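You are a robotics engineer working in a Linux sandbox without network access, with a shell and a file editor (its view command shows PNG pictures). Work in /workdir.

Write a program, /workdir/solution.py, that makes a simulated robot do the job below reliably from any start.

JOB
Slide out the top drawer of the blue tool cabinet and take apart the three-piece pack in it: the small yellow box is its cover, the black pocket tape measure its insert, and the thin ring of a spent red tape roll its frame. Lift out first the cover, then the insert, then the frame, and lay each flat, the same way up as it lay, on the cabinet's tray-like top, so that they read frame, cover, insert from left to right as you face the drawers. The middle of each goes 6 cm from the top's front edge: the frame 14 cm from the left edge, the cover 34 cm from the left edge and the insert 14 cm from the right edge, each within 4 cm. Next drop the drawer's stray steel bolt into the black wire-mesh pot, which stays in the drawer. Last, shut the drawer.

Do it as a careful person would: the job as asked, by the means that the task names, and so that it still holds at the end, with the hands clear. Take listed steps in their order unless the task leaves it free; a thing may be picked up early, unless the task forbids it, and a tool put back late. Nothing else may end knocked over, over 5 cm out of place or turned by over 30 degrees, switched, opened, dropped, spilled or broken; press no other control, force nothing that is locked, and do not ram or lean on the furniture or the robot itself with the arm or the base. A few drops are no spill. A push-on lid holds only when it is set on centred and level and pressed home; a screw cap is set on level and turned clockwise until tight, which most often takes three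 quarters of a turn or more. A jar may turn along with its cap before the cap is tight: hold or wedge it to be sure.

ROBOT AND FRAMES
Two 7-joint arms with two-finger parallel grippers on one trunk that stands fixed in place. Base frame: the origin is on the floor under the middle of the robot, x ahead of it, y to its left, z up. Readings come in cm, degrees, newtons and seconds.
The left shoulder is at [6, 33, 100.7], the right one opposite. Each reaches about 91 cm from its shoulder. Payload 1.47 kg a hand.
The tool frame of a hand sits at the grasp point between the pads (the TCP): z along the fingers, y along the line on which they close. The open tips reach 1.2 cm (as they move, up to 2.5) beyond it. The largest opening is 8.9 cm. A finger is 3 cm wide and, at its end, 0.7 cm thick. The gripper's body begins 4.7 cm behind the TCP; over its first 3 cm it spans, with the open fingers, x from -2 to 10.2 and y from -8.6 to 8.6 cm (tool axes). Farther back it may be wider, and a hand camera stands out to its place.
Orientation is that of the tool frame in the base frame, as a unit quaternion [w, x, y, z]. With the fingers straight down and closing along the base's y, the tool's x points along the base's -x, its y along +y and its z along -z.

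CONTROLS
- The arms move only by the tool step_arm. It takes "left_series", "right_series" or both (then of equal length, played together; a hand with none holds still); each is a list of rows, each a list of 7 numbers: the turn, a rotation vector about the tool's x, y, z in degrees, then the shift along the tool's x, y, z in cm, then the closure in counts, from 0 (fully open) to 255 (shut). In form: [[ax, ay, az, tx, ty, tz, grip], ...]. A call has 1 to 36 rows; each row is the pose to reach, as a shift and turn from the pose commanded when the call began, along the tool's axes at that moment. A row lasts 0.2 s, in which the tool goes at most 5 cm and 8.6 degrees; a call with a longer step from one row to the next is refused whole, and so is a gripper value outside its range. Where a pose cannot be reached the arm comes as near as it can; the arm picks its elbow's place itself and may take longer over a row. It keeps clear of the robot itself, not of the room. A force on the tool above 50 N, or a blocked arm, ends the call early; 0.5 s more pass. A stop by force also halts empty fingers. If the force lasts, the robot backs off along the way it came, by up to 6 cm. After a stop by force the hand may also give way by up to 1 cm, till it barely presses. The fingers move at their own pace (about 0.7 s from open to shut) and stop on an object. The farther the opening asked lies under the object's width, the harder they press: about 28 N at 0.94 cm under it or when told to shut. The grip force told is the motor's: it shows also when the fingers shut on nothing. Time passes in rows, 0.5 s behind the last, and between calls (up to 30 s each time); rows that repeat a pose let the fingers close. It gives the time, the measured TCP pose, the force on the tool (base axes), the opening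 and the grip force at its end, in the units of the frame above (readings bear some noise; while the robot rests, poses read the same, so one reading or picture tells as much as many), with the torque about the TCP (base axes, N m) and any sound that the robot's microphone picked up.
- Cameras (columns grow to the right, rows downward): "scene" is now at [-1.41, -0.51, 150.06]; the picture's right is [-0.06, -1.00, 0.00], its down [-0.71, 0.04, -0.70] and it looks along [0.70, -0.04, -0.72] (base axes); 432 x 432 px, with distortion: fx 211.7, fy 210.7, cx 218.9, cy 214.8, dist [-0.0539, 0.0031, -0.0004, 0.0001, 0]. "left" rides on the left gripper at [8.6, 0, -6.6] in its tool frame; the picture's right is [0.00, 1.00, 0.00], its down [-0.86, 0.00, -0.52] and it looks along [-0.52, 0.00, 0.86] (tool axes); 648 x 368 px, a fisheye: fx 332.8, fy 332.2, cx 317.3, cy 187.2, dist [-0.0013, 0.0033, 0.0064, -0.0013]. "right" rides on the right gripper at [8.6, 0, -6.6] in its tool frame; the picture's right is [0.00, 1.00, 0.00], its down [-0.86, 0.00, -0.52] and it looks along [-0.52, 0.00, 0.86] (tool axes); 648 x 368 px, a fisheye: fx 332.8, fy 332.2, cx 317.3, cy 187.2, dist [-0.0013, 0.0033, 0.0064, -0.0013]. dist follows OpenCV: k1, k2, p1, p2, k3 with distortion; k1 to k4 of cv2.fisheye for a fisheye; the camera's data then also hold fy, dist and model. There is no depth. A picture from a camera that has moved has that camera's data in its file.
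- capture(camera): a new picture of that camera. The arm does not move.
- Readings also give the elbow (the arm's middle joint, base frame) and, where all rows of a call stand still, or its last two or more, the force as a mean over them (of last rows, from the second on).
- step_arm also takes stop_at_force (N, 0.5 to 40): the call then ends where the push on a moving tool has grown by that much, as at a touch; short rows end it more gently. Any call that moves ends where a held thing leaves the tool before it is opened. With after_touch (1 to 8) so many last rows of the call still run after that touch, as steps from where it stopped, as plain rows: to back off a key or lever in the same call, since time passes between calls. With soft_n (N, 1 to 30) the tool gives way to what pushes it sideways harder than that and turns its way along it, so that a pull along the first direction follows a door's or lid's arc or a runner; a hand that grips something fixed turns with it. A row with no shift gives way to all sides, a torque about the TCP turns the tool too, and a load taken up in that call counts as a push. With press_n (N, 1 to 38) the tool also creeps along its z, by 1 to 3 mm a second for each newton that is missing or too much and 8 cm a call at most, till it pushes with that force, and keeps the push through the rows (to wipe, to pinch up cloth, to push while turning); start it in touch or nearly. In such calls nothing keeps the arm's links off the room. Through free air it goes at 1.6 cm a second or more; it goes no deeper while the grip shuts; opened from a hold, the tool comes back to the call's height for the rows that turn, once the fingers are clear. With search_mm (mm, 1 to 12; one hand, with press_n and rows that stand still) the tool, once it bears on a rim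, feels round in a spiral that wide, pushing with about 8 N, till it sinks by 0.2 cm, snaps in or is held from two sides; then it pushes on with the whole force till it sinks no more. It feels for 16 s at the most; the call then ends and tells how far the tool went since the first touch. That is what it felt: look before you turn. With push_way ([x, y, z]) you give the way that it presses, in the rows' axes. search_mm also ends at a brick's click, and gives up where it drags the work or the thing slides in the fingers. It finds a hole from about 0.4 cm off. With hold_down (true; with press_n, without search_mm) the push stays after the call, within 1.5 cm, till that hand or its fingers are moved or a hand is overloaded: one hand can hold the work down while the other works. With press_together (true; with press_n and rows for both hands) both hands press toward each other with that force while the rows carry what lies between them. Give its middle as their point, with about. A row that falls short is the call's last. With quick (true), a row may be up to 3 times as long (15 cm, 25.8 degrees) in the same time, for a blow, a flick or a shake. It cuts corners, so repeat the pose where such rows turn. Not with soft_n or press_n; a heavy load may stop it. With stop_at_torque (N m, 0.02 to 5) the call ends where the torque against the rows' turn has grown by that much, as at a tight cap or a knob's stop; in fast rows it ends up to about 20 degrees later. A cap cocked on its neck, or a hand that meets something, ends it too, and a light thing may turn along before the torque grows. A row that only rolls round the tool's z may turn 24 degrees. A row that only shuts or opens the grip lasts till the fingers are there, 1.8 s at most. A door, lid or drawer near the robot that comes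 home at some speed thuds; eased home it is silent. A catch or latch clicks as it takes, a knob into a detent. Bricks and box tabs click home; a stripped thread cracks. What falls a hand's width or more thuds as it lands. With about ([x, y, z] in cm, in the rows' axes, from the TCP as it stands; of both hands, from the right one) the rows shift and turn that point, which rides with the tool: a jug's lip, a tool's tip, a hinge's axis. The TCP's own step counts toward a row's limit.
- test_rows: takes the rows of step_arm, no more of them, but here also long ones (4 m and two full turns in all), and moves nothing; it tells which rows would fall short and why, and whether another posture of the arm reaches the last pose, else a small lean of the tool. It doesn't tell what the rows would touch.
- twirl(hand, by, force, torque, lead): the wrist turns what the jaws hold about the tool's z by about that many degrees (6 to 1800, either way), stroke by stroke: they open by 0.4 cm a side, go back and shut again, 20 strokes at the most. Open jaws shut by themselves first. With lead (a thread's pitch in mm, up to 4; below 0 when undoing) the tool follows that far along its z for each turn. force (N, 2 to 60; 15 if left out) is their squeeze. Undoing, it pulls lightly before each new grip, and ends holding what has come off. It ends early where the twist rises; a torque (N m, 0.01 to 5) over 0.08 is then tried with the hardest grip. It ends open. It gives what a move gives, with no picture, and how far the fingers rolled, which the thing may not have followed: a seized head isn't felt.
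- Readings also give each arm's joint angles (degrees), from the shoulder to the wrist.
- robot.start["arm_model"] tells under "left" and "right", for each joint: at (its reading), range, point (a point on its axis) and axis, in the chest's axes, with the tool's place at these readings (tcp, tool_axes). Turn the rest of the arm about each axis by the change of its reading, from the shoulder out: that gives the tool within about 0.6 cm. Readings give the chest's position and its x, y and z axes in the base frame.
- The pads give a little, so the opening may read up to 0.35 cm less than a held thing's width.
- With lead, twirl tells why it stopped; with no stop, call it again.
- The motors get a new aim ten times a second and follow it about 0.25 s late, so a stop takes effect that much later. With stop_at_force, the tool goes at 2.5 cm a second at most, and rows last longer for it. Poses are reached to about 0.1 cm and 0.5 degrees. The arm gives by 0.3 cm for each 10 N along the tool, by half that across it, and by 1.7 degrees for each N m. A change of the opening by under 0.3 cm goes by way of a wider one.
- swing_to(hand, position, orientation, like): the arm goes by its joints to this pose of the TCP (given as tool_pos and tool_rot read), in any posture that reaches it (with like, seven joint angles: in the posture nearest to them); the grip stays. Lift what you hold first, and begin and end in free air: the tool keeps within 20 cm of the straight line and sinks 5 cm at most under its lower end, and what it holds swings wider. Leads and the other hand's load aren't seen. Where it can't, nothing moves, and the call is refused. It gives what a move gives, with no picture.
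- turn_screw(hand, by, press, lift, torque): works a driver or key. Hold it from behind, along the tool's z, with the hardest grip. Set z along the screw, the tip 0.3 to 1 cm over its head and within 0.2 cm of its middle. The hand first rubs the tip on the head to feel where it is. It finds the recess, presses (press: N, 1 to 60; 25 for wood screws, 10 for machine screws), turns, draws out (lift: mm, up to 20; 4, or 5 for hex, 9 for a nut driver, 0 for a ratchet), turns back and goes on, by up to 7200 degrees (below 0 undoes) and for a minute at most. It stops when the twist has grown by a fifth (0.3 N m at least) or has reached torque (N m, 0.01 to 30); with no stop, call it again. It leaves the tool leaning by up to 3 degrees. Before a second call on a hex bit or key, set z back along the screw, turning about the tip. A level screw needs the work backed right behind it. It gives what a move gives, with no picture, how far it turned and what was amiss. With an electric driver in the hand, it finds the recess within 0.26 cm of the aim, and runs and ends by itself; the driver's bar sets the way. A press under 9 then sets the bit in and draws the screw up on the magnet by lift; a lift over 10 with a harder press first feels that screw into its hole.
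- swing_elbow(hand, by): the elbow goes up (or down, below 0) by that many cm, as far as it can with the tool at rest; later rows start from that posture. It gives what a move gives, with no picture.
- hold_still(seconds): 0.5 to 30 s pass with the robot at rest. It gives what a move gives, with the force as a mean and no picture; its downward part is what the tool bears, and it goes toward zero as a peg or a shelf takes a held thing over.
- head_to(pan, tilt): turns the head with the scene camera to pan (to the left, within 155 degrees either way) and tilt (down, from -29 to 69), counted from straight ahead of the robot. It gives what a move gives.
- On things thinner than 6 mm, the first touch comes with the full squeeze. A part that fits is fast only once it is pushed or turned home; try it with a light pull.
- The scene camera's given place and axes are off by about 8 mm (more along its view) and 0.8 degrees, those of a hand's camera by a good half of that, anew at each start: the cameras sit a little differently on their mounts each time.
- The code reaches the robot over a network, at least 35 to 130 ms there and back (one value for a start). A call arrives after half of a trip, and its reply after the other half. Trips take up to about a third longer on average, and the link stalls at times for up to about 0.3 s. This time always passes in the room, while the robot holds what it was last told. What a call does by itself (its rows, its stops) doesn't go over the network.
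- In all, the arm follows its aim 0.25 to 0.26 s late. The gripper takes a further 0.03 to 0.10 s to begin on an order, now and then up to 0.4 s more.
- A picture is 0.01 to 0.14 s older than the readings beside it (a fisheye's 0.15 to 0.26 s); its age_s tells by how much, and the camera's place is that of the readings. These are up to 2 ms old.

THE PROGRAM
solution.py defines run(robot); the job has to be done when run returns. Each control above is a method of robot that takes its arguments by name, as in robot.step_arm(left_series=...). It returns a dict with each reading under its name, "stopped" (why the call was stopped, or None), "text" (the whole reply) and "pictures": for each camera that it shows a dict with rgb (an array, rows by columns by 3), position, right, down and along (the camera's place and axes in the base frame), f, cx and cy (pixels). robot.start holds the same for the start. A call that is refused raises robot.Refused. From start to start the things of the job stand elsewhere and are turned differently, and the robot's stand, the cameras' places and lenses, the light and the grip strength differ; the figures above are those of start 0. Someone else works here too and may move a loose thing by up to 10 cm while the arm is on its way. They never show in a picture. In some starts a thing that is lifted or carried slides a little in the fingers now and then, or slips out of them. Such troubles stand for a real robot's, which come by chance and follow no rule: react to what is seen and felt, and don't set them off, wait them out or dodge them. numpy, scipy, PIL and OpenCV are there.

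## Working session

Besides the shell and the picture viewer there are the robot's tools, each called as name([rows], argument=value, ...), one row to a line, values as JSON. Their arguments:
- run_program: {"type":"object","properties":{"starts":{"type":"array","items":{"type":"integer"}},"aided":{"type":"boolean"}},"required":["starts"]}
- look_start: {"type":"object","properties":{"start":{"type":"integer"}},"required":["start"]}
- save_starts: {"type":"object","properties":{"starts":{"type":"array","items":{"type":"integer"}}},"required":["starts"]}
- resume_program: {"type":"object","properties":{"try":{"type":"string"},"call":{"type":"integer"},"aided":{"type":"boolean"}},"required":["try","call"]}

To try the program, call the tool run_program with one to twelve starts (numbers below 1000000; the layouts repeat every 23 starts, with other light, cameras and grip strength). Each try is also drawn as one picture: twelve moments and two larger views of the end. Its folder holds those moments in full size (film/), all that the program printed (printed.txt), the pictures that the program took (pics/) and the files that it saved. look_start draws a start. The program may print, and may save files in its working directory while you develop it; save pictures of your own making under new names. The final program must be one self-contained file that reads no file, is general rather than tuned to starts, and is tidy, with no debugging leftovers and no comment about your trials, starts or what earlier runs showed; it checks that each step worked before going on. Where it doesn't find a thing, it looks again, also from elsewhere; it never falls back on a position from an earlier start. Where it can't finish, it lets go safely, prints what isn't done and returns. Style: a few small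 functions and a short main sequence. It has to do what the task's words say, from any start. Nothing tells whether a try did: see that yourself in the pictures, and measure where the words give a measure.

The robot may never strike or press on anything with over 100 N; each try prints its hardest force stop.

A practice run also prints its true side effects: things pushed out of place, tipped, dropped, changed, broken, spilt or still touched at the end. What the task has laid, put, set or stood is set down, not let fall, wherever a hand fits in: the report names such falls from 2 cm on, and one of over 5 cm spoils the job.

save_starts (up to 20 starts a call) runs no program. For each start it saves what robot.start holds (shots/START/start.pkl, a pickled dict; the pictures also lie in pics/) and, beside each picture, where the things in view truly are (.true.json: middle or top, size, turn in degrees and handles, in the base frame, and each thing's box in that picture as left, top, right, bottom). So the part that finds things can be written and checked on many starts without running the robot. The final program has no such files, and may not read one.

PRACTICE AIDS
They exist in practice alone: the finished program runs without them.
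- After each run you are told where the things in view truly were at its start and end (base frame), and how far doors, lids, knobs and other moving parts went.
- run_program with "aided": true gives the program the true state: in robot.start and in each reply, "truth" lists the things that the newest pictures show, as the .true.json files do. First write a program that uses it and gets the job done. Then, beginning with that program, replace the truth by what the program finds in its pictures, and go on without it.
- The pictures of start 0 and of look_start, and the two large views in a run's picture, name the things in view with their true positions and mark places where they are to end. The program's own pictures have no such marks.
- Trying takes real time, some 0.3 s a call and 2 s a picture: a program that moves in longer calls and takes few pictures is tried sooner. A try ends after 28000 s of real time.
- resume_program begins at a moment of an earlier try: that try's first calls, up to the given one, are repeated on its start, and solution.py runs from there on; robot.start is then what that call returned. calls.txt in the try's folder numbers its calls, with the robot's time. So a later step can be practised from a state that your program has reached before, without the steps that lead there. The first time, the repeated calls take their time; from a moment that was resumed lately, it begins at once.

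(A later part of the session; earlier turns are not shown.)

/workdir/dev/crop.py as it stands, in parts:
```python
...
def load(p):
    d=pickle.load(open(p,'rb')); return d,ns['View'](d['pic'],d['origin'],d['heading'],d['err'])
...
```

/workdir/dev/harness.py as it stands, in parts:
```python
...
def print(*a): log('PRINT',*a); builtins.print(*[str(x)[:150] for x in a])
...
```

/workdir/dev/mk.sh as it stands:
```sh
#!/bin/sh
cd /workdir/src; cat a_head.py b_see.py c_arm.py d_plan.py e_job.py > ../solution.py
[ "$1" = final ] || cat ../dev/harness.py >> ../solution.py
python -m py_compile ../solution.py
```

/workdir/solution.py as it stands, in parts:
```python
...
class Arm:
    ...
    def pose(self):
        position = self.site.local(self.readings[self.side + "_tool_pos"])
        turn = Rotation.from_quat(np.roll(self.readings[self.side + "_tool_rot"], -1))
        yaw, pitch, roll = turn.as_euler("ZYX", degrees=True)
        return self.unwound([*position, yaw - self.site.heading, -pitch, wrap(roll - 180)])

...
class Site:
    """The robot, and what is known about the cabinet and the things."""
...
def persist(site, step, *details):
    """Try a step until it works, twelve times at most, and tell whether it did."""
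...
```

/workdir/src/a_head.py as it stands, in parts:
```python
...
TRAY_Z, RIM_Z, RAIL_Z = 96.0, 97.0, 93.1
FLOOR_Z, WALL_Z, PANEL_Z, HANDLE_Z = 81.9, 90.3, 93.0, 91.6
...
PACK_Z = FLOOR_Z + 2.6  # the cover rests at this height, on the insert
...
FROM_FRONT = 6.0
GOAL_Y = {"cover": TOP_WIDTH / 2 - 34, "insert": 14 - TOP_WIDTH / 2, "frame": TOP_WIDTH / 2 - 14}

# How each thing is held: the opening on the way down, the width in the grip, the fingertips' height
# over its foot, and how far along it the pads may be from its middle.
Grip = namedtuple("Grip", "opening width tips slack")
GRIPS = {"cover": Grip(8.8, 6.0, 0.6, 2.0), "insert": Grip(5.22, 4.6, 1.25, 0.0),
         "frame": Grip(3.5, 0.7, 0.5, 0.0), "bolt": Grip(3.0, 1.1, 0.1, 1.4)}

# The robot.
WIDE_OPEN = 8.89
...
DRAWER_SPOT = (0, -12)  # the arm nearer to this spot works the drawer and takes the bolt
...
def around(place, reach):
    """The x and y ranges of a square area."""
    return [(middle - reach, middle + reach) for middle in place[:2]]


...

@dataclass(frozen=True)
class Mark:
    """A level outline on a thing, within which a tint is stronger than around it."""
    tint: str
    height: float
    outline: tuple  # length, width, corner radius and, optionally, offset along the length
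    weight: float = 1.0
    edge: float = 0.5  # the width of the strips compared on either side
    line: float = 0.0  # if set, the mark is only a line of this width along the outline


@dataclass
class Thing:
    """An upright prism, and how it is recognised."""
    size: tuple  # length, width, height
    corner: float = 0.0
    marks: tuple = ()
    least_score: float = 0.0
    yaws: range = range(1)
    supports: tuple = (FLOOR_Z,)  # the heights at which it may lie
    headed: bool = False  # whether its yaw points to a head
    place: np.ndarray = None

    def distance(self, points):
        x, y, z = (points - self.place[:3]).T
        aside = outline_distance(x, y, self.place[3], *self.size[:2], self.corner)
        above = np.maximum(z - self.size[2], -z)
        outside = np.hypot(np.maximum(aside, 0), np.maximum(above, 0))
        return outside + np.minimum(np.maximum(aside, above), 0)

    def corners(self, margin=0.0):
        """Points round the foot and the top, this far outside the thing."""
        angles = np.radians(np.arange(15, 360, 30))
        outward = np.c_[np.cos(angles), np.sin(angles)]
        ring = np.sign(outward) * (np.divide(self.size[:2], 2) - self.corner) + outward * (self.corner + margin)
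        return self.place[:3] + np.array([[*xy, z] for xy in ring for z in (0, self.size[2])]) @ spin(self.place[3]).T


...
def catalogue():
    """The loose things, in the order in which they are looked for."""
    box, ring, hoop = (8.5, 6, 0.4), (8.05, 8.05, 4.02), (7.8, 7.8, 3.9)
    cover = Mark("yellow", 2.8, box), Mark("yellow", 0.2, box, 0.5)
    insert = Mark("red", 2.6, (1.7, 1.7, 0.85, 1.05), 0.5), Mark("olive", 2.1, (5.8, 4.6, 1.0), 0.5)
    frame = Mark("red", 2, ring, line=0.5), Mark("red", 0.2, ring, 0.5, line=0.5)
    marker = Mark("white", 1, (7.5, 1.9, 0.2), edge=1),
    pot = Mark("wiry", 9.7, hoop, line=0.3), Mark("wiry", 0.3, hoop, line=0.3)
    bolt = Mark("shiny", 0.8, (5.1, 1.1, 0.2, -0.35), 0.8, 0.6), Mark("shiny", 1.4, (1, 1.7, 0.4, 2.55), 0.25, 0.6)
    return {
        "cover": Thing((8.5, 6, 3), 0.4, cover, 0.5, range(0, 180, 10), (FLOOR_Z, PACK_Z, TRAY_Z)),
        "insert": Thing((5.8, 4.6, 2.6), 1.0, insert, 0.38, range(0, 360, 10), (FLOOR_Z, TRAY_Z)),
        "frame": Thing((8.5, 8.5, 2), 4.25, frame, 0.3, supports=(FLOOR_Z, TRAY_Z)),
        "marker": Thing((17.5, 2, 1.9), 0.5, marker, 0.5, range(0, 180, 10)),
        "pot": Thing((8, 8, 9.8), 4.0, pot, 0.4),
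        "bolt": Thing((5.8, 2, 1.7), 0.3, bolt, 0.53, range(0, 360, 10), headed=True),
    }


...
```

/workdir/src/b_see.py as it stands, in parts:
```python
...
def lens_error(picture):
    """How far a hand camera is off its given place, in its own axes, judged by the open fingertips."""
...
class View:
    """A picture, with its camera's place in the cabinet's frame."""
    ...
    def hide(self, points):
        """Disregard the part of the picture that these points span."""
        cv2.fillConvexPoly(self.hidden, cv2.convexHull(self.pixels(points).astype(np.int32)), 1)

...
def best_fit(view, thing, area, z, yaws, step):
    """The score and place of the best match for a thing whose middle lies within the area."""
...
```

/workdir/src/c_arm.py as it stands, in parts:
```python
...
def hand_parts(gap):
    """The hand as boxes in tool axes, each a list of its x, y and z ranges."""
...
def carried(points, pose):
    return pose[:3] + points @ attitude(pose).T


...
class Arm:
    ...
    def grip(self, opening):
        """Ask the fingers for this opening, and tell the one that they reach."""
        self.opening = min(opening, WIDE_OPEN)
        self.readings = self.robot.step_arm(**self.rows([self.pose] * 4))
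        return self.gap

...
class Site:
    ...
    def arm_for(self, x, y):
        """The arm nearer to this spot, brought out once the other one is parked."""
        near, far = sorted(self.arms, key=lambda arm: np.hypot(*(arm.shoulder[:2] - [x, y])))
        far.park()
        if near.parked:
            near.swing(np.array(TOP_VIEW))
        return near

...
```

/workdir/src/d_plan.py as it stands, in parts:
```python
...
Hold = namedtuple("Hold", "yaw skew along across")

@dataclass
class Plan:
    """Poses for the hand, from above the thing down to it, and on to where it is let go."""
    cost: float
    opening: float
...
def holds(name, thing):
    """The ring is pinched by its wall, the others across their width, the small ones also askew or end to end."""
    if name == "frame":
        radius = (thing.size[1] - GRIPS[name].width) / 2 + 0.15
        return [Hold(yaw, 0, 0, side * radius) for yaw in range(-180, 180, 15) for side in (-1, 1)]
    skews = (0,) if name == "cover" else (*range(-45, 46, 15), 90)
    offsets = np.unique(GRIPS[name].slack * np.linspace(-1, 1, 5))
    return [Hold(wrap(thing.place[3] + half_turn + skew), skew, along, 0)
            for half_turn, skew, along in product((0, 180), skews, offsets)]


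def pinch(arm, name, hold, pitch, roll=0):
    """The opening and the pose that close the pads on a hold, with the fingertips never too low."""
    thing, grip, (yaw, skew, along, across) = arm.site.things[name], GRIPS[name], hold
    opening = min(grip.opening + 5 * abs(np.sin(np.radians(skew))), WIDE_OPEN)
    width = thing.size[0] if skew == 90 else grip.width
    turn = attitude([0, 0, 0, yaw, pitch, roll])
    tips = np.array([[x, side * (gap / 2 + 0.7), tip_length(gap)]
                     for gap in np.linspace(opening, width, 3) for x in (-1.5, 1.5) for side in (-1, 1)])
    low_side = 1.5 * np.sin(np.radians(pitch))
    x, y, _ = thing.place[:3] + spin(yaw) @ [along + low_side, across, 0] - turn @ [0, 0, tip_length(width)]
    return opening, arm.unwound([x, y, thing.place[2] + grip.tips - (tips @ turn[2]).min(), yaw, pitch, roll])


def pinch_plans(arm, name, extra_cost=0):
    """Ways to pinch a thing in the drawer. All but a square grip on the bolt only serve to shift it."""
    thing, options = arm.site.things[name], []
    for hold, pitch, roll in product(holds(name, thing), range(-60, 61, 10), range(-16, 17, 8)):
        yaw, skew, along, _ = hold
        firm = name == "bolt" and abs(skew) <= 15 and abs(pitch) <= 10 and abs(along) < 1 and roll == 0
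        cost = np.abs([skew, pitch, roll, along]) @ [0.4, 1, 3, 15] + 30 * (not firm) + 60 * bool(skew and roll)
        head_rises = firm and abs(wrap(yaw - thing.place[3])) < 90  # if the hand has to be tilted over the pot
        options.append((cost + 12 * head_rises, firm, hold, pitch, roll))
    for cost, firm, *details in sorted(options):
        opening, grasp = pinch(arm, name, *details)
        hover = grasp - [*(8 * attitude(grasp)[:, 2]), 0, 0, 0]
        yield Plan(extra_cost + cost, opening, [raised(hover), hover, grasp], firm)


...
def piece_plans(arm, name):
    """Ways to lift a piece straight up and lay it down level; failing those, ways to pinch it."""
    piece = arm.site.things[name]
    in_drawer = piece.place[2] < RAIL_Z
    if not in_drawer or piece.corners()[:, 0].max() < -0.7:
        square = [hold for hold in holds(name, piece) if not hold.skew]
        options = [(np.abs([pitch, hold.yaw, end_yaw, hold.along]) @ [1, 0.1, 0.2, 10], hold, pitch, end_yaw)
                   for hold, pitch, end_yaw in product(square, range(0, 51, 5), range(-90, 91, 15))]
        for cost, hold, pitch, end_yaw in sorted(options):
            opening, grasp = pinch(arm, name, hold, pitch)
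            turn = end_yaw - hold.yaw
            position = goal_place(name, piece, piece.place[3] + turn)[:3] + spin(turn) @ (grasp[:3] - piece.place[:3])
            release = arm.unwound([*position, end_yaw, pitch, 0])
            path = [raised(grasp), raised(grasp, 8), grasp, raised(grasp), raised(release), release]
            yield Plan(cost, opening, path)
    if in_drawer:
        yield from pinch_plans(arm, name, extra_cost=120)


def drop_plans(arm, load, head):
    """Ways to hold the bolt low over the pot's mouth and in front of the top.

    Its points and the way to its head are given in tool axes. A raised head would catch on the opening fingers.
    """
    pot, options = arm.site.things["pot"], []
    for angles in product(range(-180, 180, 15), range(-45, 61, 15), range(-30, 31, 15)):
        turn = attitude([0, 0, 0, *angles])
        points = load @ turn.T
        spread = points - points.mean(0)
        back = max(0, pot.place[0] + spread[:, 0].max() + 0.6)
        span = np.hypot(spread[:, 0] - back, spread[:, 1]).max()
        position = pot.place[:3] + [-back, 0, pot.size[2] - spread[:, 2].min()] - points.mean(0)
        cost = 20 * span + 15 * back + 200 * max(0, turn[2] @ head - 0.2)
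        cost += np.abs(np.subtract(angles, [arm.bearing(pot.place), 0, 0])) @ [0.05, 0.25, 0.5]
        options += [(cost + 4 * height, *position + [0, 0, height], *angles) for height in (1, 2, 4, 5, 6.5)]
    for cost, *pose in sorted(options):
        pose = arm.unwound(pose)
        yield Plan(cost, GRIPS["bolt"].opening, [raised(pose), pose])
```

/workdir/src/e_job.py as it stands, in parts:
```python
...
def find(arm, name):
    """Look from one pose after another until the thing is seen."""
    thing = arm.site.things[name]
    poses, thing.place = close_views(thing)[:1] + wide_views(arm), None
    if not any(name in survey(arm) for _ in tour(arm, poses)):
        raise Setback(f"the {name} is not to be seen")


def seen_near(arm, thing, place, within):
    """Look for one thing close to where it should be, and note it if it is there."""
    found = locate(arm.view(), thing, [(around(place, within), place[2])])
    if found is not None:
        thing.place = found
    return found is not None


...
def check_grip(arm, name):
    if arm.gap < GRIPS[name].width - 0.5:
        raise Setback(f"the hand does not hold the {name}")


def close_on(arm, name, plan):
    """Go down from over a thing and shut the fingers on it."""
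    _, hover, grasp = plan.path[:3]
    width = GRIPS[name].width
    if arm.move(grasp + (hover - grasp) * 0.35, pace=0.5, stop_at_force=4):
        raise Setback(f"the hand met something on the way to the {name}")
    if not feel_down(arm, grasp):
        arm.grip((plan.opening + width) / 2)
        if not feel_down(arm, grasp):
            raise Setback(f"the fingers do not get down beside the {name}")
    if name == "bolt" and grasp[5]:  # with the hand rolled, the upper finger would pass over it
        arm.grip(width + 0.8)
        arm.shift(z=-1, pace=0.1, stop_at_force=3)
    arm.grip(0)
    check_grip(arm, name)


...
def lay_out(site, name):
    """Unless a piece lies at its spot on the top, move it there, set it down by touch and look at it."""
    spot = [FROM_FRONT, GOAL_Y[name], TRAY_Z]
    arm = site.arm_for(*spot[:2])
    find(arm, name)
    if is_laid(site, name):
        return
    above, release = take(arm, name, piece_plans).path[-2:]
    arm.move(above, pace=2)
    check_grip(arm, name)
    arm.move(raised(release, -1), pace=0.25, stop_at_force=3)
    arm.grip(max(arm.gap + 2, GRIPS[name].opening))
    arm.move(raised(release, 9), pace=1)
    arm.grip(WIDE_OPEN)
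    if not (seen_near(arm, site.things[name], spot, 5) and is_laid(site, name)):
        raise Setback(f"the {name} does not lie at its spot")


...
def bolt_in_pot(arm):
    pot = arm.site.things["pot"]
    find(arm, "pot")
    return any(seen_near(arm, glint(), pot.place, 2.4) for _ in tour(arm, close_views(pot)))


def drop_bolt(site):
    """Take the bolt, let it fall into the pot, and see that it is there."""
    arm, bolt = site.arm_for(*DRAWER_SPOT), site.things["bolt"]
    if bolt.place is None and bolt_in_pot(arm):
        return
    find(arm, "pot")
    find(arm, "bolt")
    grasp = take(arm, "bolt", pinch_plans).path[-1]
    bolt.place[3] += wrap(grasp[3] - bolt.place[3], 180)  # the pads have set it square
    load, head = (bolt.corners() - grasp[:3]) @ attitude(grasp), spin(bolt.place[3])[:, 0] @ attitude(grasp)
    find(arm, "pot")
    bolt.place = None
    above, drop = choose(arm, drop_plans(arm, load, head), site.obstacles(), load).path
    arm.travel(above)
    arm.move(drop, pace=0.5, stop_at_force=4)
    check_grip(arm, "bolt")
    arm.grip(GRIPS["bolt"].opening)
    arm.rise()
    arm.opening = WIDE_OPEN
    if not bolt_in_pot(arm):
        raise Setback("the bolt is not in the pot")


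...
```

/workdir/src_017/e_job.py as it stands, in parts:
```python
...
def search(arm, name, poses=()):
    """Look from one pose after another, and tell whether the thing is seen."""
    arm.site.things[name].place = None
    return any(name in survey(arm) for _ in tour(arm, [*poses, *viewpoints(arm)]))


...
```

```bash
cd /workdir && python dev/potsheet.py 026; ls runs/026_start188/pics | grep png | tr '\n' ' '; grep -n "" runs/026_start188/calls.txt | sed -n 118,150p | tr '\n' ';'; for j in $(ls runs/026_start188/pics/*right.json | sed -n 10,24p); do echo $j $(python -c "import json;print(json.load(open('$j'))['position'])"); done
```

```text
000_left.png 000_right.png 000_scene.png 004_scene.png 006_right.png 032_left.png 037_left.png 055_left.png 061_right.png 066_right.png 083_right.png 089_left.png 093_left.png 110_left.png 115_right.png 119_right.png 127_right.png 147_right.png 150_right.png 156_right.png 168_right.png 172_right.png 175_right.png 178_right.png 181_right.png 185_right.png 188_right.png 191_right.png 194_right.png 198_right.png 201_right.png 204_right.png 207_right.png 210_right.png 214_right.png 217_right.png 220_right.png 223_right.png 227_right.png 230_right.png 233_right.png 236_right.png 239_right.png 242_right.png 246_right.png 249_right.png 252_right.png 255_right.png 258_right.png 262_right.png 265_right.png 268_right.png 271_right.png 274_right.png 277_right.png 281_right.png 284_right.png 287_right.png 290_right.png 293_right.png 296_right.png 299_right.png 303_right.png 306_right.png 309_right.png 312_right.png 315_right.png 319_right.png 322_right.png 325_right.png 328_right.png 331_right.png 334_right.png 337_right.png 340_right.png 344_right.png 347_right.png 350_right.png 353_right.png 356_right.png 359_right.png 362_right.png 366_right.png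 369_right.png 372_right.png 375_right.png 378_right.png 381_right.png 385_right.png 388_right.png 391_right.png 394_right.png 397_right.png 400_right.png 403_right.png 406_right.png 410_right.png 413_right.png 416_right.png 419_right.png 422_right.png 425_right.png 428_right.png 431_right.png 434_right.png 438_right.png 441_right.png 444_right.png 447_right.png 450_right.png 453_right.png 456_right.png 459_right.png 462_right.png 466_right.png 469_right.png 472_right.png 475_right.png 118:118 244.0 s capture;119:119 245.5 s test_rows;120:120 247.7 s step_arm;121:121 247.7 s capture;122:122 249.4 s test_rows;123:123 253.8 s step_arm;124:124 258.1 s step_arm;125:125 260.9 s step_arm;126:126 261.0 s capture;127:127 261.3 s test_rows;128:128 262.7 s step_arm;129:129 266.3 s step_arm;130:130 269.9 s step_arm;131:131 271.6 s step_arm;132:132 274.7 s step_arm;133:133 276.8 s step_arm;134:134 276.9 s test_rows;135:135 281.3 s step_arm;136:136 285.6 s step_arm;137:137 285.7 s capture;138:138 287.6 s test_rows;139:139 289.8 s step_arm;140:140 289.8 s capture;141:141 291.5 s test_rows;142:142 293.9 s step_arm;143:143 293.9 s capture;144:144 295.7 s test_rows;145:145 298.1 s step_arm;146:146 298.1 s capture;147:147 300.0 s test_rows;148:148 302.5 s step_arm;149:149 302.6 s capture;150:150 304.4 s test_rows;runs/026_start188/pics/150_right.json [60.03, -7.02, 115.11]
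runs/026_start188/pics/156_right.json [54.37, -0.39, 99.14]
runs/026_start188/pics/168_right.json [63.23, -20.93, 115.3]
runs/026_start188/pics/172_right.json [60.19, -6.95, 115.34]
runs/026_start188/pics/175_right.json [50.34, 5.1, 121.89]
runs/026_start188/pics/178_right.json [41.38, -6.86, 121.79]
runs/026_start188/pics/181_right.json [58.87, -12.84, 117.64]
runs/026_start188/pics/185_right.json [45.61, 16.67, 118.73]
runs/026_start188/pics/188_right.json [48.33, -2.94, 114.14]
runs/026_start188/pics/191_right.json [47.19, 5.07, 130.72]
runs/026_start188/pics/194_right.json [63.07, -20.71, 115.28]
runs/026_start188/pics/198_right.json [63.11, -21.01, 115.18]
runs/026_start188/pics/201_right.json [56.73, -21.04, 115.92]
runs/026_start188/pics/204_right.json [63.11, -20.99, 115.31]
runs/026_start188/pics/207_right.json [50.39, 5.15, 121.68]
```

View /workdir/dev/pics/pots.png

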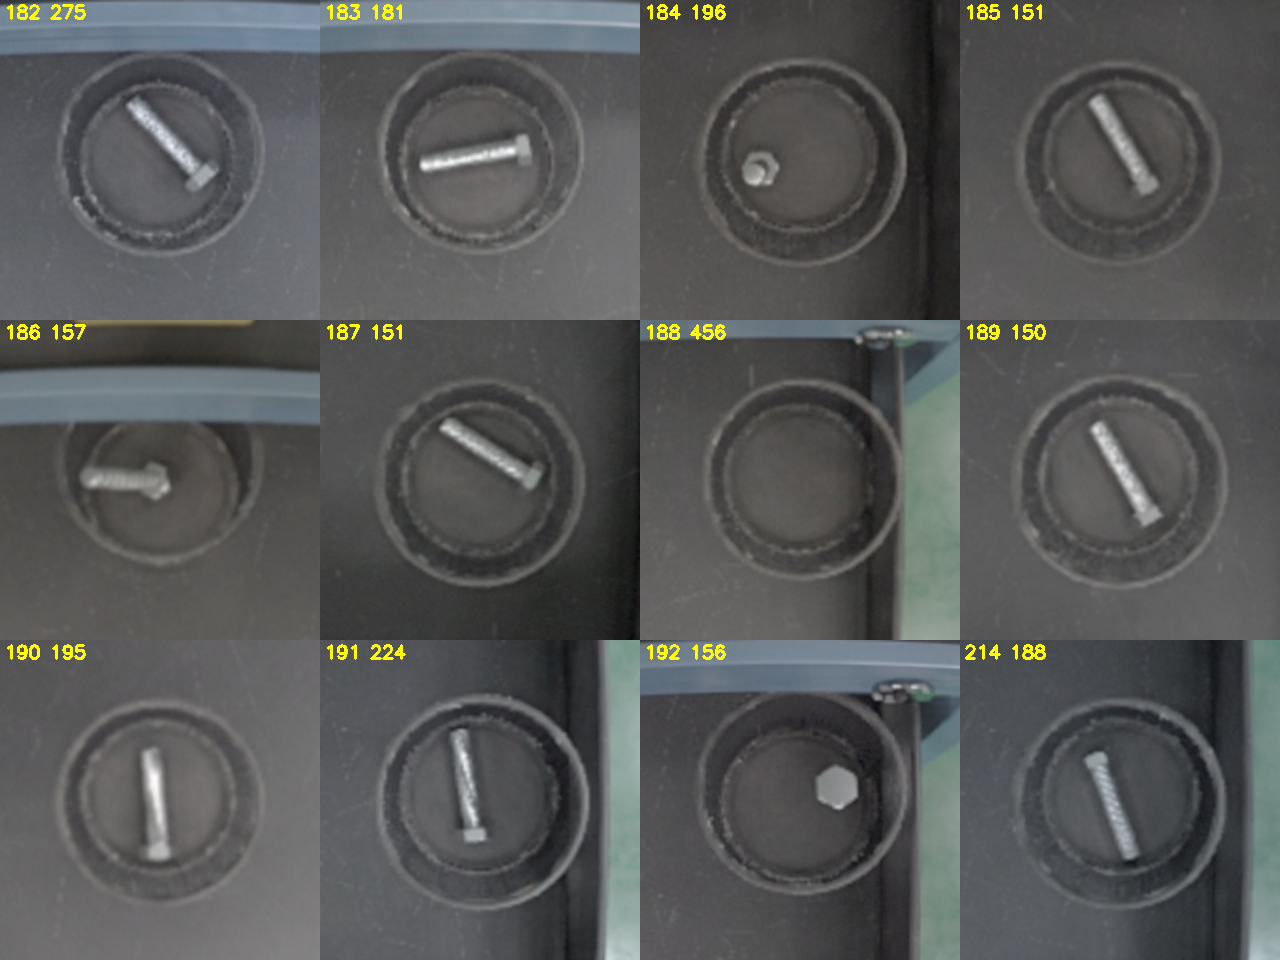

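```bash
cd /workdir && python - <<'E'
import cv2,numpy as np
ims=[cv2.imread(f'runs/026_start188/pics/{n}_right.png') for n in (168,172,175,178,185,188)]
ims=[(255*(i/255.)**0.7).astype(np.uint8) for i in ims]
cv2.imwrite('dev/pics/t.png',np.vstack([np.hstack(ims[i:i+2]) for i in (0,2,4)]))
E
```

```text
(no output)
```

View /workdir/dev/pics/t.png

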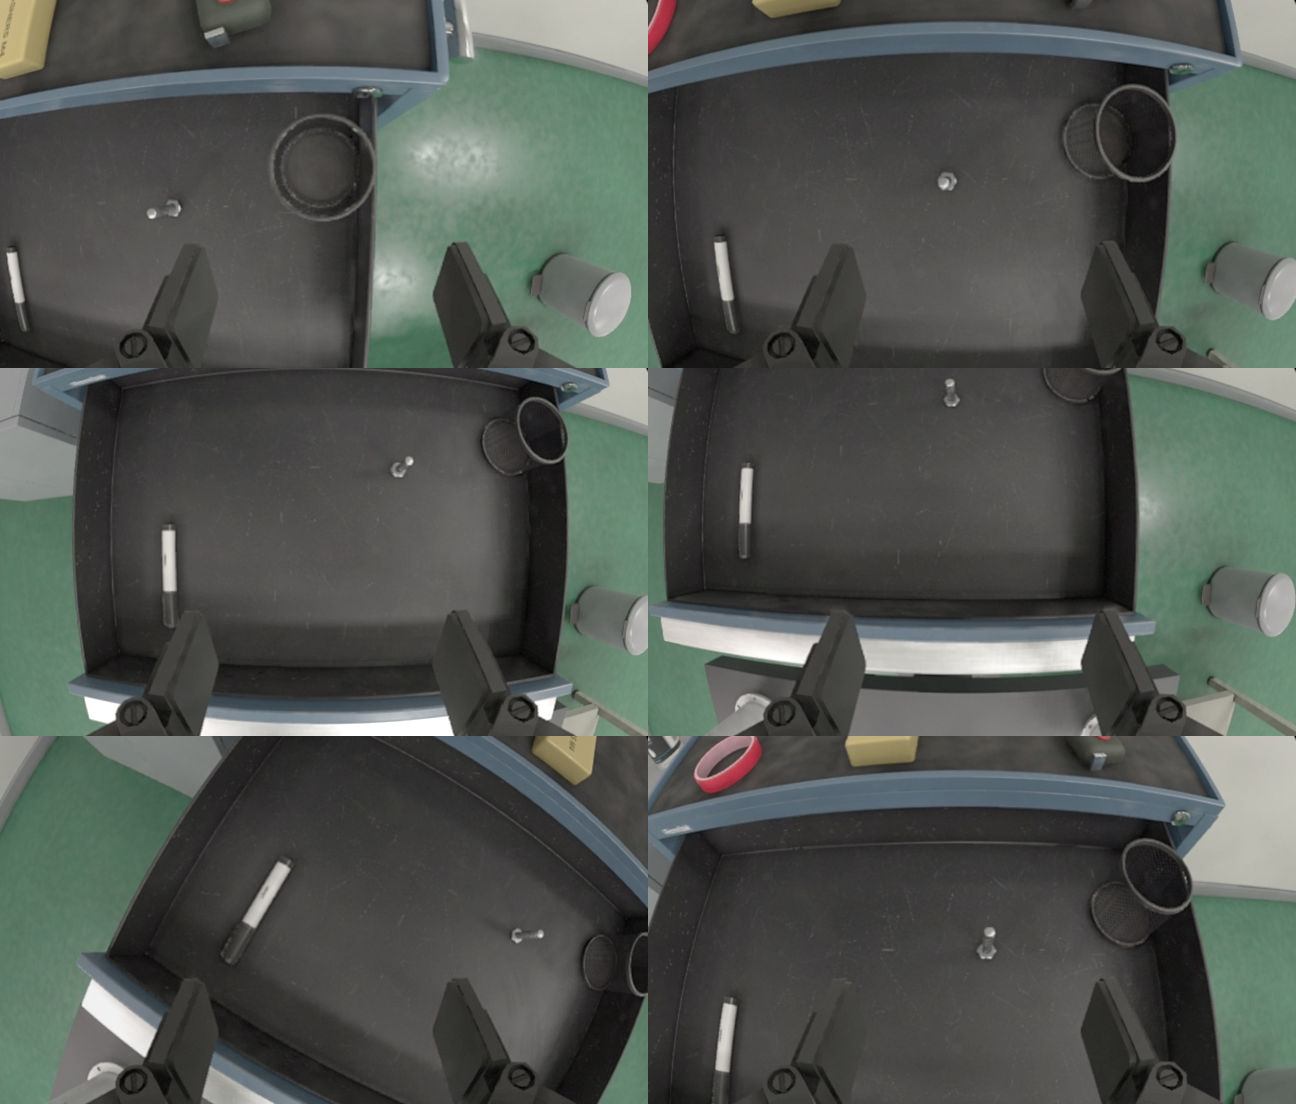

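```bash
cd /workdir && cp solution.py dev/final_v1.py && cat > dev/t_up.py <<'E'
import sys,glob,json,pickle,re,numpy as np,cv2
from multiprocessing import Pool
exec(''.join(open('/workdir/src/'+f).read() for f in ('a_head.py','b_see.py','c_arm.py')))
def model(a,b,e): return Thing((2,2,5.8),1.0,(Mark("shiny",5.7,(1.1,1.1,.55),a,e),Mark("shiny",0.6,(1.7,1.7,.85),b,e)),0.01)
MS=[model(.6,.4,.6),model(.6,.4,1.0),model(.5,.5,.8)]
def fit(v,m,area):
    s,(x,y,_,_)=best_fit(v,m,area,FLOOR_Z,[0],.15); return best_fit(v,m,around((x,y),.6),FLOOR_Z,[0],.05)
def unaided(d,nums,area):
    n=int(d.split('start')[-1]); f=pickle.load(open([p for p in sorted(glob.glob('/workdir/runs/02*_start*/v05.pkl')) if int(re.search(r'start(\d+)',p).group(1))%23==n%23][-1],'rb'))
    p0=json.load(open(d+'/pics/000_right.json')); p0['rgb']=cv2.imread(d+'/pics/000_right.png')[:,:,::-1].copy(); err=lens_error(p0)
    for k in nums:
        j=f'{d}/pics/{k}_right.json'; pic=json.load(open(j)); pic['rgb']=cv2.imread(j[:-4]+'png')[:,:,::-1].copy(); pic['position']=np.array(pic['position'])
        v=View(pic,f['origin'],f['heading'],err)
        print(n,k,*[f'{s:.2f} {p[:2].round(1)}' for s,p in (fit(v,m,area) for m in MS)],' lying',round(float(best_fit(v,catalogue()['bolt'],area,FLOOR_Z,range(0,360,10),.15)[0]),2))
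def neg(p):
    d=pickle.load(open(p,'rb'))
    if d['D']<25 or d['pose'][2]<100 or d['known']['bolt'] is None and 'bolt' in d['truth'] and 0: return
    v=View(d['pic'],d['origin'],d['heading'],d['err'])
    for part in hand_parts(d['gap'])[:8]: v.hide(carried(np.array(list(product(*np.add(part,[-.15,.15])))),d['pose']))
    c=catalogue()
    if d['truth'].get('D',0)<25: return
    for n,t in c.items():
        pl=d['truth'].get(n); pl=pl[:4] if pl is not None else d['known'][n]
        if pl is not None: t.place=pl; v.hide(t.corners(.6))
    area=((2-d['D']+.4,5),(-29.6,29.6))
    return p[14:],[fit(v,m,area) for m in MS]
if __name__=='__main__':
    unaided('/workdir/runs/026_start188',(168,172,175,178,181,185,188,191),((-25,0),(-20,0)))
    unaided('/workdir/runs/026_start192',(156,),((-8,0),(-29,-22)))
    unaided('/workdir/runs/026_start184',(196,),((-12,-4),(-27,-18)))
    unaided('/workdir/runs/026_start186',(157,),((-5,3),(-4,4)))
    with Pool(4) as P: R=[r for r in P.map(neg,sorted(glob.glob('/workdir/runs/024_start*/v*.pkl'))) if r]
    for i in range(len(MS)):
        R.sort(key=lambda r:-r[1][i][0]); print(i,len(R),[(r[0],round(float(r[1][i][0]),2),r[1][i][1][:2].round().tolist()) for r in R[:8]])
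E
python dev/t_up.py
```

```text
188 168 0.77 [-10.2 -10.2] 0.80 [-10.2 -10.2] 0.76 [-10.2 -10.2]  lying 0.38
188 172 0.70 [-10.3 -10. ] 0.84 [-10.3 -10. ] 0.80 [-10.3 -10. ]  lying 0.2
188 175 0.74 [-10.4  -9.8] 0.73 [-10.4  -9.8] 0.70 [-10.4  -9.8]  lying 0.3
188 178 0.71 [-10.5  -9.9] 0.78 [-10.6  -9.9] 0.74 [-10.6  -9.9]  lying 0.42
188 181 0.67 [-10.3 -10. ] 0.68 [-10.3 -10. ] 0.64 [-10.3 -10. ]  lying 0.26
188 185 0.72 [-10.3  -9.7] 0.75 [-10.3  -9.7] 0.71 [-10.3  -9.7]  lying 0.47
188 188 0.75 [-10.2  -9.8] 0.78 [-10.2  -9.8] 0.75 [-10.2  -9.8]  lying 0.36
188 191 0.71 [-10.2  -9.9] 0.72 [-10.2  -9.9] 0.68 [-10.2  -9.9]  lying 0.3
192 156 0.51 [ -2.4 -27.2] 0.72 [ -2.6 -27.3] 0.63 [ -2.5 -27.3]  lying 0.34
184 196 0.68 [ -8.7 -20.3] 0.79 [ -8.7 -20.3] 0.75 [ -8.7 -20.3]  lying 0.39
186 157 0.49 [-1.5 -0.5] 0.62 [-1.5 -0.5] 0.55 [-1.4 -0.5]  lying 0.58
0 169 [('024_start165/v15.pkl', 0.43, [-26.0, -21.0]), ('024_start163/v05.pkl', 0.43, [-3.0, -27.0]), ('024_start167/v11.pkl', 0.42, [-2.0, -26.0]), ('024_start163/v17.pkl', 0.42, [-1.0, -27.0]), ('024_start163/v14.pkl', 0.42, [-1.0, -26.0]), ('024_start167/v18.pkl', 0.41, [-2.0, -26.0]), ('024_start167/v14.pkl', 0.41, [-26.0, -8.0]), ('024_start167/v17.pkl', 0.41, [-2.0, -26.0])]
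1 169 [('024_start56/v12.pkl', 0.49, [-29.0, -27.0]), ('024_start165/v15.pkl', 0.47, [-26.0, -21.0]), ('024_start167/v14.pkl', 0.46, [-26.0, -8.0]), ('024_start163/v10.pkl', 0.44, [-27.0, -1.0]), ('024_start163/v05.pkl', 0.44, [-3.0, -27.0]), ('024_start166/v04.pkl', 0.43, [-10.0, 20.0]), ('024_start167/v11.pkl', 0.43, [-2.0, -26.0]), ('024_start163/v02.pkl', 0.43, [-28.0, -23.0])]
2 169 [('024_start56/v12.pkl', 0.44, [-29.0, -27.0]), ('024_start163/v10.pkl', 0.41, [-27.0, -1.0]), ('024_start165/v15.pkl', 0.38, [-26.0, -21.0]), ('024_start163/v18.pkl', 0.37, [-25.0, 23.0]), ('024_start167/v14.pkl', 0.37, [-26.0, -8.0]), ('024_start163/v05.pkl', 0.36, [-3.0, -27.0]), ('024_start167/v11.pkl', 0.36, [-2.0, -26.0]), ('024_start163/v02.pkl', 0.35, [-28.0, -23.0])]
```

```bash
cd /workdir && python - <<'E'
def sub(f,a,b,n=1):
    s=open(f).read(); assert s.count(a)==n,(f,a,s.count(a)); open(f,'w').write(s.replace(a,b))
A,B,C,D,J=('src/'+x for x in('a_head.py','b_see.py','c_arm.py','d_plan.py','e_job.py'))
sub(A,'''# How each thing is held: the opening on the way down, the width in the grip, the fingertips' height
# over its foot, and how far along it the pads may be from its middle.
Grip = namedtuple("Grip", "opening width tips slack")
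GRIPS = {"cover": Grip(8.8, 6.0, 0.6, 2.0), "insert": Grip(5.22, 4.6, 1.25, 0.0),
         "frame": Grip(3.5, 0.7, 0.5, 0.0), "bolt": Grip(3.0, 1.1, 0.1, 1.4)}

''','')
sub(A,'''@dataclass
class Thing:
    """An upright prism, and how it is recognised."""
''','''@dataclass(frozen=True)
class Grip:
    """How a thing is held."""
    opening: float  # of the fingers, on the way down
    width: float  # of the thing, between the pads
    tips: float  # the fingertips' height over its foot
    slack: float = 0.0  # how far along it the pads may be from its middle


@dataclass
class Thing:
    """An upright prism, and how it is recognised and held."""
''')
sub(A,'''    supports: tuple = (FLOOR_Z,)  # the heights at which it may lie
    headed: bool = False  # whether its yaw points to a head
''','''    grip: Grip = None
    supports: tuple = (FLOOR_Z,)  # the heights at which it may lie
    headed: bool = False  # whether its yaw points to a head
''')
sub(A,'''    bolt = Mark("shiny", 0.8, (5.1, 1.1, 0.2, -0.35), 0.8, 0.6), Mark("shiny", 1.4, (1, 1.7, 0.4, 2.55), 0.25, 0.6)
    return {
        "cover": Thing((8.5, 6, 3), 0.4, cover, 0.5, range(0, 180, 10), (FLOOR_Z, PACK_Z, TRAY_Z)),
        "insert": Thing((5.8, 4.6, 2.6), 1.0, insert, 0.38, range(0, 360, 10), (FLOOR_Z, TRAY_Z)),
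        "frame": Thing((8.5, 8.5, 2), 4.25, frame, 0.3, supports=(FLOOR_Z, TRAY_Z)),
        "marker": Thing((17.5, 2, 1.9), 0.5, marker, 0.5, range(0, 180, 10)),
        "pot": Thing((8, 8, 9.8), 4.0, pot, 0.4),
        "bolt": Thing((5.8, 2, 1.7), 0.3, bolt, 0.53, range(0, 360, 10), headed=True),
    }
''','''    anywhere = FLOOR_Z, TRAY_Z
    return {
        "cover": Thing((8.5, 6, 3), 0.4, cover, 0.5, range(0, 180, 10), Grip(8.8, 6, 0.6, 2), (*anywhere, PACK_Z)),
        "insert": Thing((5.8, 4.6, 2.6), 1.0, insert, 0.38, range(0, 360, 10), Grip(5.22, 4.6, 1.25), anywhere),
        "frame": Thing((8.5, 8.5, 2), 4.25, frame, 0.3, grip=Grip(3.5, 0.7, 0.5), supports=anywhere),
        "marker": Thing((17.5, 2, 1.9), 0.5, marker, 0.5, range(0, 180, 10)),
        "pot": Thing((8, 8, 9.8), 4.0, pot, 0.4),
        "bolt": lying_bolt(),
    }


def lying_bolt():
    marks = Mark("shiny", 0.8, (5.1, 1.1, 0.2, -0.35), 0.8, 0.6), Mark("shiny", 1.4, (1, 1.7, 0.4, 2.55), 0.25, 0.6)
    return Thing((5.8, 2, 1.7), 0.3, marks, 0.53, range(0, 360, 10), Grip(3, 1.1, 0.1, 1.4), headed=True)


def standing_bolt():
    marks = Mark("shiny", 5.7, (1.1, 1.1, 0.55), 0.6, 1), Mark("shiny", 0.6, (1.7, 1.7, 0.85), 0.4, 1)
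    return Thing((2, 2, 5.8), 1.0, marks, 0.58, grip=Grip(4.5, 1.1, 3))
''')
sub(D,'''    """The ring is pinched by its wall, the others across their width, the small ones also askew or end to end."""
    if name == "frame":
        radius = (thing.size[1] - GRIPS[name].width) / 2 + 0.15
        return [Hold(yaw, 0, 0, side * radius) for yaw in range(-180, 180, 15) for side in (-1, 1)]
''','''    """The ring is pinched by its wall, the others across their width, the small ones also askew or end to end."""
    if thing.size[0] == thing.size[1]:
        radius = (thing.size[1] - thing.grip.width) / 2 + 0.15 if name == "frame" else 0
        return [Hold(yaw, 0, 0, across) for yaw in range(-180, 180, 15) for across in np.unique([-radius, radius])]
''')
sub(D,"np.unique(GRIPS[name].slack *","np.unique(thing.grip.slack *")
sub(D,'''def pinch(arm, name, hold, pitch, roll=0):''','''def pinch(arm, thing, hold, pitch, roll=0):''')
sub(D,'''    thing, grip, (yaw, skew, along, across) = arm.site.things[name], GRIPS[name], hold''','''    grip, (yaw, skew, along, across) = thing.grip, hold''')
sub(D,"pinch(arm, name, *details)","pinch(arm, thing, *details)")
sub(D,"pinch(arm, name, hold, pitch)","pinch(arm, piece, hold, pitch)")
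sub(D,'''    pot, options = arm.site.things["pot"], []''','''    pot, opening, options = arm.site.things["pot"], arm.site.things["bolt"].grip.opening, []''')
sub(D,'Plan(cost, GRIPS["bolt"].opening,','Plan(cost, opening,')
sub(J,"arm.gap < GRIPS[name].width - 0.5","arm.gap < arm.site.things[name].grip.width - 0.5")
sub(J,"    width = GRIPS[name].width\n","    width = arm.site.things[name].grip.width\n")
sub(J,'''    spot = [FROM_FRONT, GOAL_Y[name], TRAY_Z]
''','''    piece, spot = site.things[name], [FROM_FRONT, GOAL_Y[name], TRAY_Z]
''')
sub(J,"GRIPS[name].opening","piece.grip.opening")
sub(J,"seen_near(arm, site.things[name], spot, 5)","seen_near(arm, piece, spot, 5)")
sub(J,'''def drop_bolt(site):
    """Take the bolt, let it fall into the pot, and see that it is there."""
    arm, bolt = site.arm_for(*DRAWER_SPOT), site.things["bolt"]
    if bolt.place is None and bolt_in_pot(arm):
        return
    find(arm, "pot")
    find(arm, "bolt")
''','''def find_bolt(arm):
    """Look for the bolt lying down and, failing that, standing on end."""
    things = arm.site.things
    try:
        things["bolt"] = replace(lying_bolt(), place=things["bolt"].place)
        find(arm, "bolt")
    except Setback:
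        things["bolt"] = standing_bolt()
        find(arm, "bolt")
    return things["bolt"]


def drop_bolt(site):
    """Take the bolt, let it fall into the pot, and see that it is there."""
    arm = site.arm_for(*DRAWER_SPOT)
    if site.things["bolt"].place is None and bolt_in_pot(arm):
        return
    find(arm, "pot")
    bolt = find_bolt(arm)
''')
sub(J,'arm.grip(GRIPS["bolt"].opening)','arm.grip(bolt.grip.opening)')
E
grep -n GRIPS src/*.py dev/harness.py; awk 'length>120' src/*.py; ls dev; cat dev/resume*.py 2>/dev/null | head -40
```

```text
base.py
cam.py
crop.py
crop2.py
drops.py
e1.py
e2.py
e3.py
errs.py
exp_roll.py
fake.py
fcal.pkl
fcal.py
final_v1.py
g1.py
harness.py
kin.py
kin_inc.py
lg.sh
measure.py
mk.sh
mover.py
p1.py
pics
pinches.py
potsheet.py
quiet.py
sheet.py
slips.py
t1.py
t_bolt.py
t_bolt2.py
t_cov.py
t_cover.py
t_cover2.py
t_dr.py
t_drop.py
t_gl.py
t_gl2.py
t_head.py
t_head2.py
t_head3.py
t_head4.py
t_head5.py
t_top.py
t_top2.py
t_up.py
views.py
```

```bash
cd /workdir && cat dev/exp_roll.py | head -30; echo ----; head -30 dev/e3.py; echo; sed -n 130,137p runs/026_start188/calls.txt
```

```text
def _run(robot):
    site=Site(robot)
    for st in (find_cabinet,pull_handle,draw_out): persist(site,st)
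    arm=site.arm_for(*DRAWER_SPOT); bolt=site.things['bolt']
    cases=[(0,0,16),(0,0,-16),(0,20,16),(0,-20,-16),(0,10,8),(30,-10,8),(-45,-10,-8),(45,-10,-8),(15,0,16),(0,40,-16),(0,0,24),(0,-10,-24),(30,0,16)]
    for skew,pitch,roll in cases:
        def plans(arm,name):
            for h in (0,180):
                o,g=pinch(arm,'bolt',Hold(wrap(bolt.place[3]+h+skew),skew,0,0),pitch,roll)
                hv=g-[*(8*attitude(g)[:,2]),0,0,0]
                yield Plan(h*0.01,o,[raised(hv),hv,g],True)
        try:
            find(arm,'bolt'); plan=close_in(arm,'bolt',plans); above,hover,grasp=plan.path
            if np.abs(arm.pose - hover).max() > 8: arm.travel(above)
            arm.opening=plan.opening; arm.move(hover,pace=1.5); arm.way_out=hover
            close_on(arm,'bolt',plan); dz=arm.pose[2]-grasp[2]; g0=arm.gap
            arm.move(raised(grasp,0.3),pace=.6); arm.shift(z=1.5,pace=.6); g1=arm.gap; arm.shift(z=-1.8,pace=.4,stop_at_force=3)
            print(skew,pitch,roll,'OK',g0,g1,'dz %.2f'%dz)
        except Setback as e: print(skew,pitch,roll,'FAIL',str(e)[:50])
        try: recover(site)
        except Setback: recover(site)
----
def run(robot):
    b=Bot(robot)
    F=lambda t,a=0: Rz(a)@Ry(-t)@Rz(180)@DOWN
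    o=np.array([68.8,5,0]); h='right'
    def probe(name,p0,d,R,up=104):
        p0=np.array(p0,float)+o; 
        b.move(h,[*b.pose(h)[0][:2],up],grip=255); b.move(h,[*p0[:2],up],R); b.move(h,p0,R,stop_at_force=5)
        r=b.move(h,p0+d,R,step=.25,stop_at_force=3)
        p,Rm=b.meas(h); tips=np.array([p+Rm@[x,y,2.45] for x in(-1.5,1.5) for y in (-.7,.7)])-o
        d=np.array(d)/np.linalg.norm(d)
        builtins.print(name,'tcp',p-o,'tip',tips[(tips@d).argmax()],bool(r['stopped']),r[h+'_ft_force'])
        b.move(h,p0,R)
    probe('floor',[-20,10,86],[0,0,-3],F(0))
    probe('floor tilt30',[-20,10,86],[0,0,-4],F(30))
    probe('right wall',[-20,-25,91.5],[0,-6,0],F(0,90))
    probe('right wall low',[-20,-24,85],[0,-7,0],F(-25,90))
    probe('right wall top',[-20,-30.6,97],[0,0,-6],F(0,0))
    probe('front low',[-30,10,85],[-6,0,0],F(-25,0))
    probe('front top',[-36.5,10,98],[0,0,-5],F(0,90))
    probe('tray',[6,-20,101],[0,0,-4],F(20))
    probe('rim',[0.5,-20,102],[0,0,-4],F(20))
    probe('rail front',[-5,-25,96.5],[5,0,0],F(20))

130 269.9 s step_arm
131 271.6 s step_arm
132 274.7 s step_arm
133 276.8 s step_arm
134 276.9 s test_rows
135 281.3 s step_arm
136 285.6 s step_arm
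137 285.7 s capture
```

```bash
cd /workdir && cat > dev/mkresume.py <<'E'
"""mkresume.py RUN ox oy heading pulled first_step: dev build that picks the job up in the middle."""
import sys,json,subprocess,cv2,numpy as np
exec(''.join(open('/workdir/src/'+f).read() for f in ('a_head.py','b_see.py')))
run,ox,oy,h,D,first=sys.argv[1:7]; errs=[]
for s in('right','left'):
    p=json.load(open(f'/workdir/runs/{run}/pics/000_{s}.json')); p['rgb']=cv2.imread(f'/workdir/runs/{run}/pics/000_{s}.png')[:,:,::-1].copy(); errs.append(lens_error(p).tolist())
subprocess.run('/workdir/dev/mk.sh')
open('/workdir/solution.py','a').write(f'''
_errs=iter({errs})
def lens_error(p): return np.array(next(_errs))
def _run(robot):
    robot.start=dict(robot.start,pictures=dict(left=0,right=0))
    site=Site(robot); site.origin=np.array([{ox},{oy},0.]); site.heading={h}; site.pulled_out={D}
    for a in site.arms: a.parked=a.pose[2]>125
    steps=[(lay_out,'cover'),(lay_out,'insert'),(lay_out,'frame'),(drop_bolt,),(check_pieces,),(shut_drawer,)][{first}:]
    while steps and persist(site,*steps[0]): steps.pop(0)
    print('left over',len(steps))
''')
E
python dev/mkresume.py 026_start188 69.1 5 0 38 3
```

```text
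(no output)
```

resume_program(try="026_start188", call=137, aided=true)

```text
start 188: the program ran to its end; ended at 426 s after 88 calls; force stops 0; side effects: none; picture: runs/027_start188/film.png
truly, at the start (base frame, cm): top tool cabinet drawer middle [81.2, 5.0, 85.2], slid to 0.0 (shut 0.0, open 37.5); tool cabinet top top [91.8, 5.0, 96.0], turned -90.0 degrees
truly, at the end (base frame, cm): top tool cabinet drawer middle [81.2, 5.0, 85.2], slid to -0.0 (shut 0.0, open 37.5); washer box middle [76.0, 5.1, 97.5], turned -180.0 degrees; tool cabinet top top [91.8, 5.0, 96.0], turned -90.0 degrees; pocket tape measure middle [74.9, -14.8, 97.3], turned -165.0 degrees; spent tape roll middle [75.9, 24.8, 97.0], turned 176.0 degrees; second tool cabinet drawer middle [81.2, 5.0, 72.6], slid to 0.0 (shut 0.0, open 37.5)
truly, parts that move: top tool cabinet drawer slides from 0 (shut) to 375 (open) mm: 0 at the start, 0 to 375 on the way, -0 at the end; second tool cabinet drawer slides from 0 (shut) to 375 (open) mm: 0 at the start, 0 to 0 on the way, 0 at the end; third tool cabinet drawer slides from 0 (shut) to 375 (open) mm: 0 at the start, 0 to 0 on the way, 0 at the end; fourth tool cabinet drawer slides from 0 (shut) to 375 (open) mm: 0 at the start, 0 to 0 on the way, 0 at the end
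Setback: the right hand did not get through: stopped in row 13 (right hand): the held thing left the tool; the commanded pose is now the measured one
Setback: the bolt is not to be seen
left over 0
```

```bash
cd /workdir && grep -E "see bolt|see top|plan cost|PRINT|grip right|VIEW|left the" runs/027_start188/log.txt | sed 's/  */ /g; s/cov\[[^]]*\]//; s/ins\[[^]]*\]//; s/fra\[[^]]*\]//; s/top\[[^]]*\]//; s/mar\[[^]]*\]//' | cut -c1-200
```

```text
3 VIEW 1 D 38 D37.5     bol[-9.8,-2.3,81.9,-165.0,0.0] pot[-5.6,-26.0,81.9,89.0,0.0] 
 see bolt [-10.05 -2.4 81.9 17.2 ] 0.74 err [-0.25 -0.1 0. 2.2 ]
6 VIEW 2 D 38 D37.5     bol[-9.8,-2.3,81.9,-165.0,0.0] pot[-5.6,-26.0,81.9,89.0,0.0]
9 VIEW 3 D 38 D37.5     bol[-9.8,-2.3,81.9,-165.0,0.0] pot[-5.6,-26.0,81.9,89.0,0.0]
 see top None 0.51 err 
12 VIEW 4 D 38 D37.5     bol[-9.8,-2.3,81.9,-165.0,0.0] pot[-5.6,-26.0,81.9,89.0,0.0]
 see bolt [-10.05 -2.65 81.9 17.2 ] 0.73 err [-0.25 -0.35 0. 2.2 ]
15 VIEW 5 D 38 D37.5     bol[-9.8,-2.3,81.9,-165.0,0.0] pot[-5.6,-26.0,81.9,89.0,0.0] 
 see bolt [-10.1 -2.5 81.9 15.8] 0.69 err [-0.3 -0.2 0. 0.8]
 plan cost 28.0 room 1.55 open 4.3 [-10.25 -2.59 84.71 30.8 10. 0. ] 0.1 s
20 VIEW 6 D 38 D37.5   bol[-9.8,-2.3,81.9,-165.0,0.0] pot[-5.6,-26.0,81.9,89.0,0.0] 
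 see bolt [-9.95 -2.4 81.9 15.8 ] 0.58 err [-0.15 -0.1 0. 0.8 ]
 plan cost 28.0 room 1.4 open 4.3 [-10.1 -2.49 84.71 30.8 10. 0. ] 0.2 s
26 t318.8 grip right 0.0 err F [1.2, -0.2, -0.9] gap 0.99 J [ 17 34 21 95 -17 44 14] 
30 t327.5 move right [-10. -26.1 105.5 -0. 28. 0. ] err [ 0.11 0.06 -0.2 0.25 0.02 -0.06] F [-0.3, -0.6, 0.2] gap 0.02 J [ 1 -6 13 120 -8 39 19] stopped in row 13 (right hand): the held thing left the
PRINT Setback: the right hand did not get through: stopped in row 13 (right hand): the held thing left the tool; the commanded pose is now the measured one
33 VIEW 7 D 38 D37.5     bol[-3.4,-24.5,82.1,-84.0,94.0] pot[-5.0,-25.6,81.9,85.0,0.0] 
36 VIEW 8 D 38 D37.5     bol[-3.4,-24.5,82.1,-84.0,94.0] pot[-5.0,-25.6,81.9,85.0,0.0] 
39 VIEW 9 D 38 D37.5     bol[-3.4,-24.5,82.1,-84.0,94.0] pot[-5.0,-25.6,81.9,85.0,0.0] 
42 VIEW 10 D 38 D37.5     bol[-3.4,-24.5,82.1,-84.0,94.0] pot[-5.0,-25.6,81.9,85.0,0.0] 
45 VIEW 11 D 38 D37.5     bol[-3.4,-24.5,82.1,-84.0,94.0] pot[-5.0,-25.6,81.9,85.0,0.0]
48 VIEW 12 D 38 D37.5     bol[-3.4,-24.5,82.1,-84.0,94.0] pot[-5.0,-25.6,81.9,85.0,0.0] 
51 VIEW 13 D 38 D37.5     bol[-3.4,-24.5,82.1,-84.0,94.0] pot[-5.0,-25.6,81.9,85.0,0.0] 
54 VIEW 14 D 38 D37.5     bol[-3.4,-24.5,82.1,-84.0,94.0] pot[-5.0,-25.6,81.9,85.0,0.0]
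57 VIEW 15 D 38 D37.5     bol[-3.4,-24.5,82.1,-84.0,94.0] pot[-5.0,-25.6,81.9,85.0,0.0] 
60 VIEW 16 D 38 D37.5     bol[-3.4,-24.5,82.1,-84.0,94.0] pot[-5.0,-25.6,81.9,85.0,0.0] 
63 VIEW 17 D 38 D37.5     bol[-3.4,-24.5,82.1,-84.0,94.0] pot[-5.0,-25.6,81.9,85.0,0.0]
66 VIEW 18 D 38 D37.5     bol[-3.4,-24.5,82.1,-84.0,94.0] pot[-5.0,-25.6,81.9,85.0,0.0] 
69 VIEW 19 D 38 D37.5     bol[-3.4,-24.5,82.1,-84.0,94.0] pot[-5.0,-25.6,81.9,85.0,0.0] 
72 VIEW 20 D 38 D37.5     bol[-3.4,-24.5,82.1,-84.0,94.0] pot[-5.0,-25.6,81.9,85.0,0.0]
PRINT Setback: the bolt is not to be seen
75 VIEW 21 D 38 D37.5     bol[-3.4,-24.5,82.1,-84.0,94.0] pot[-5.0,-25.6,81.9,85.0,0.0]
78 VIEW 22 D 38 D37.5     bol[-3.4,-24.5,82.1,-84.0,94.0] pot[-5.0,-25.6,81.9,85.0,0.0]
 see top [ -3.75 -24.15 81.9 0. ] 0.77 err 
81 VIEW 23 D 38 D37.5     bol[-3.4,-24.5,82.1,-84.0,94.0] pot[-5.0,-25.6,81.9,85.0,0.0]
PRINT left over 0
```

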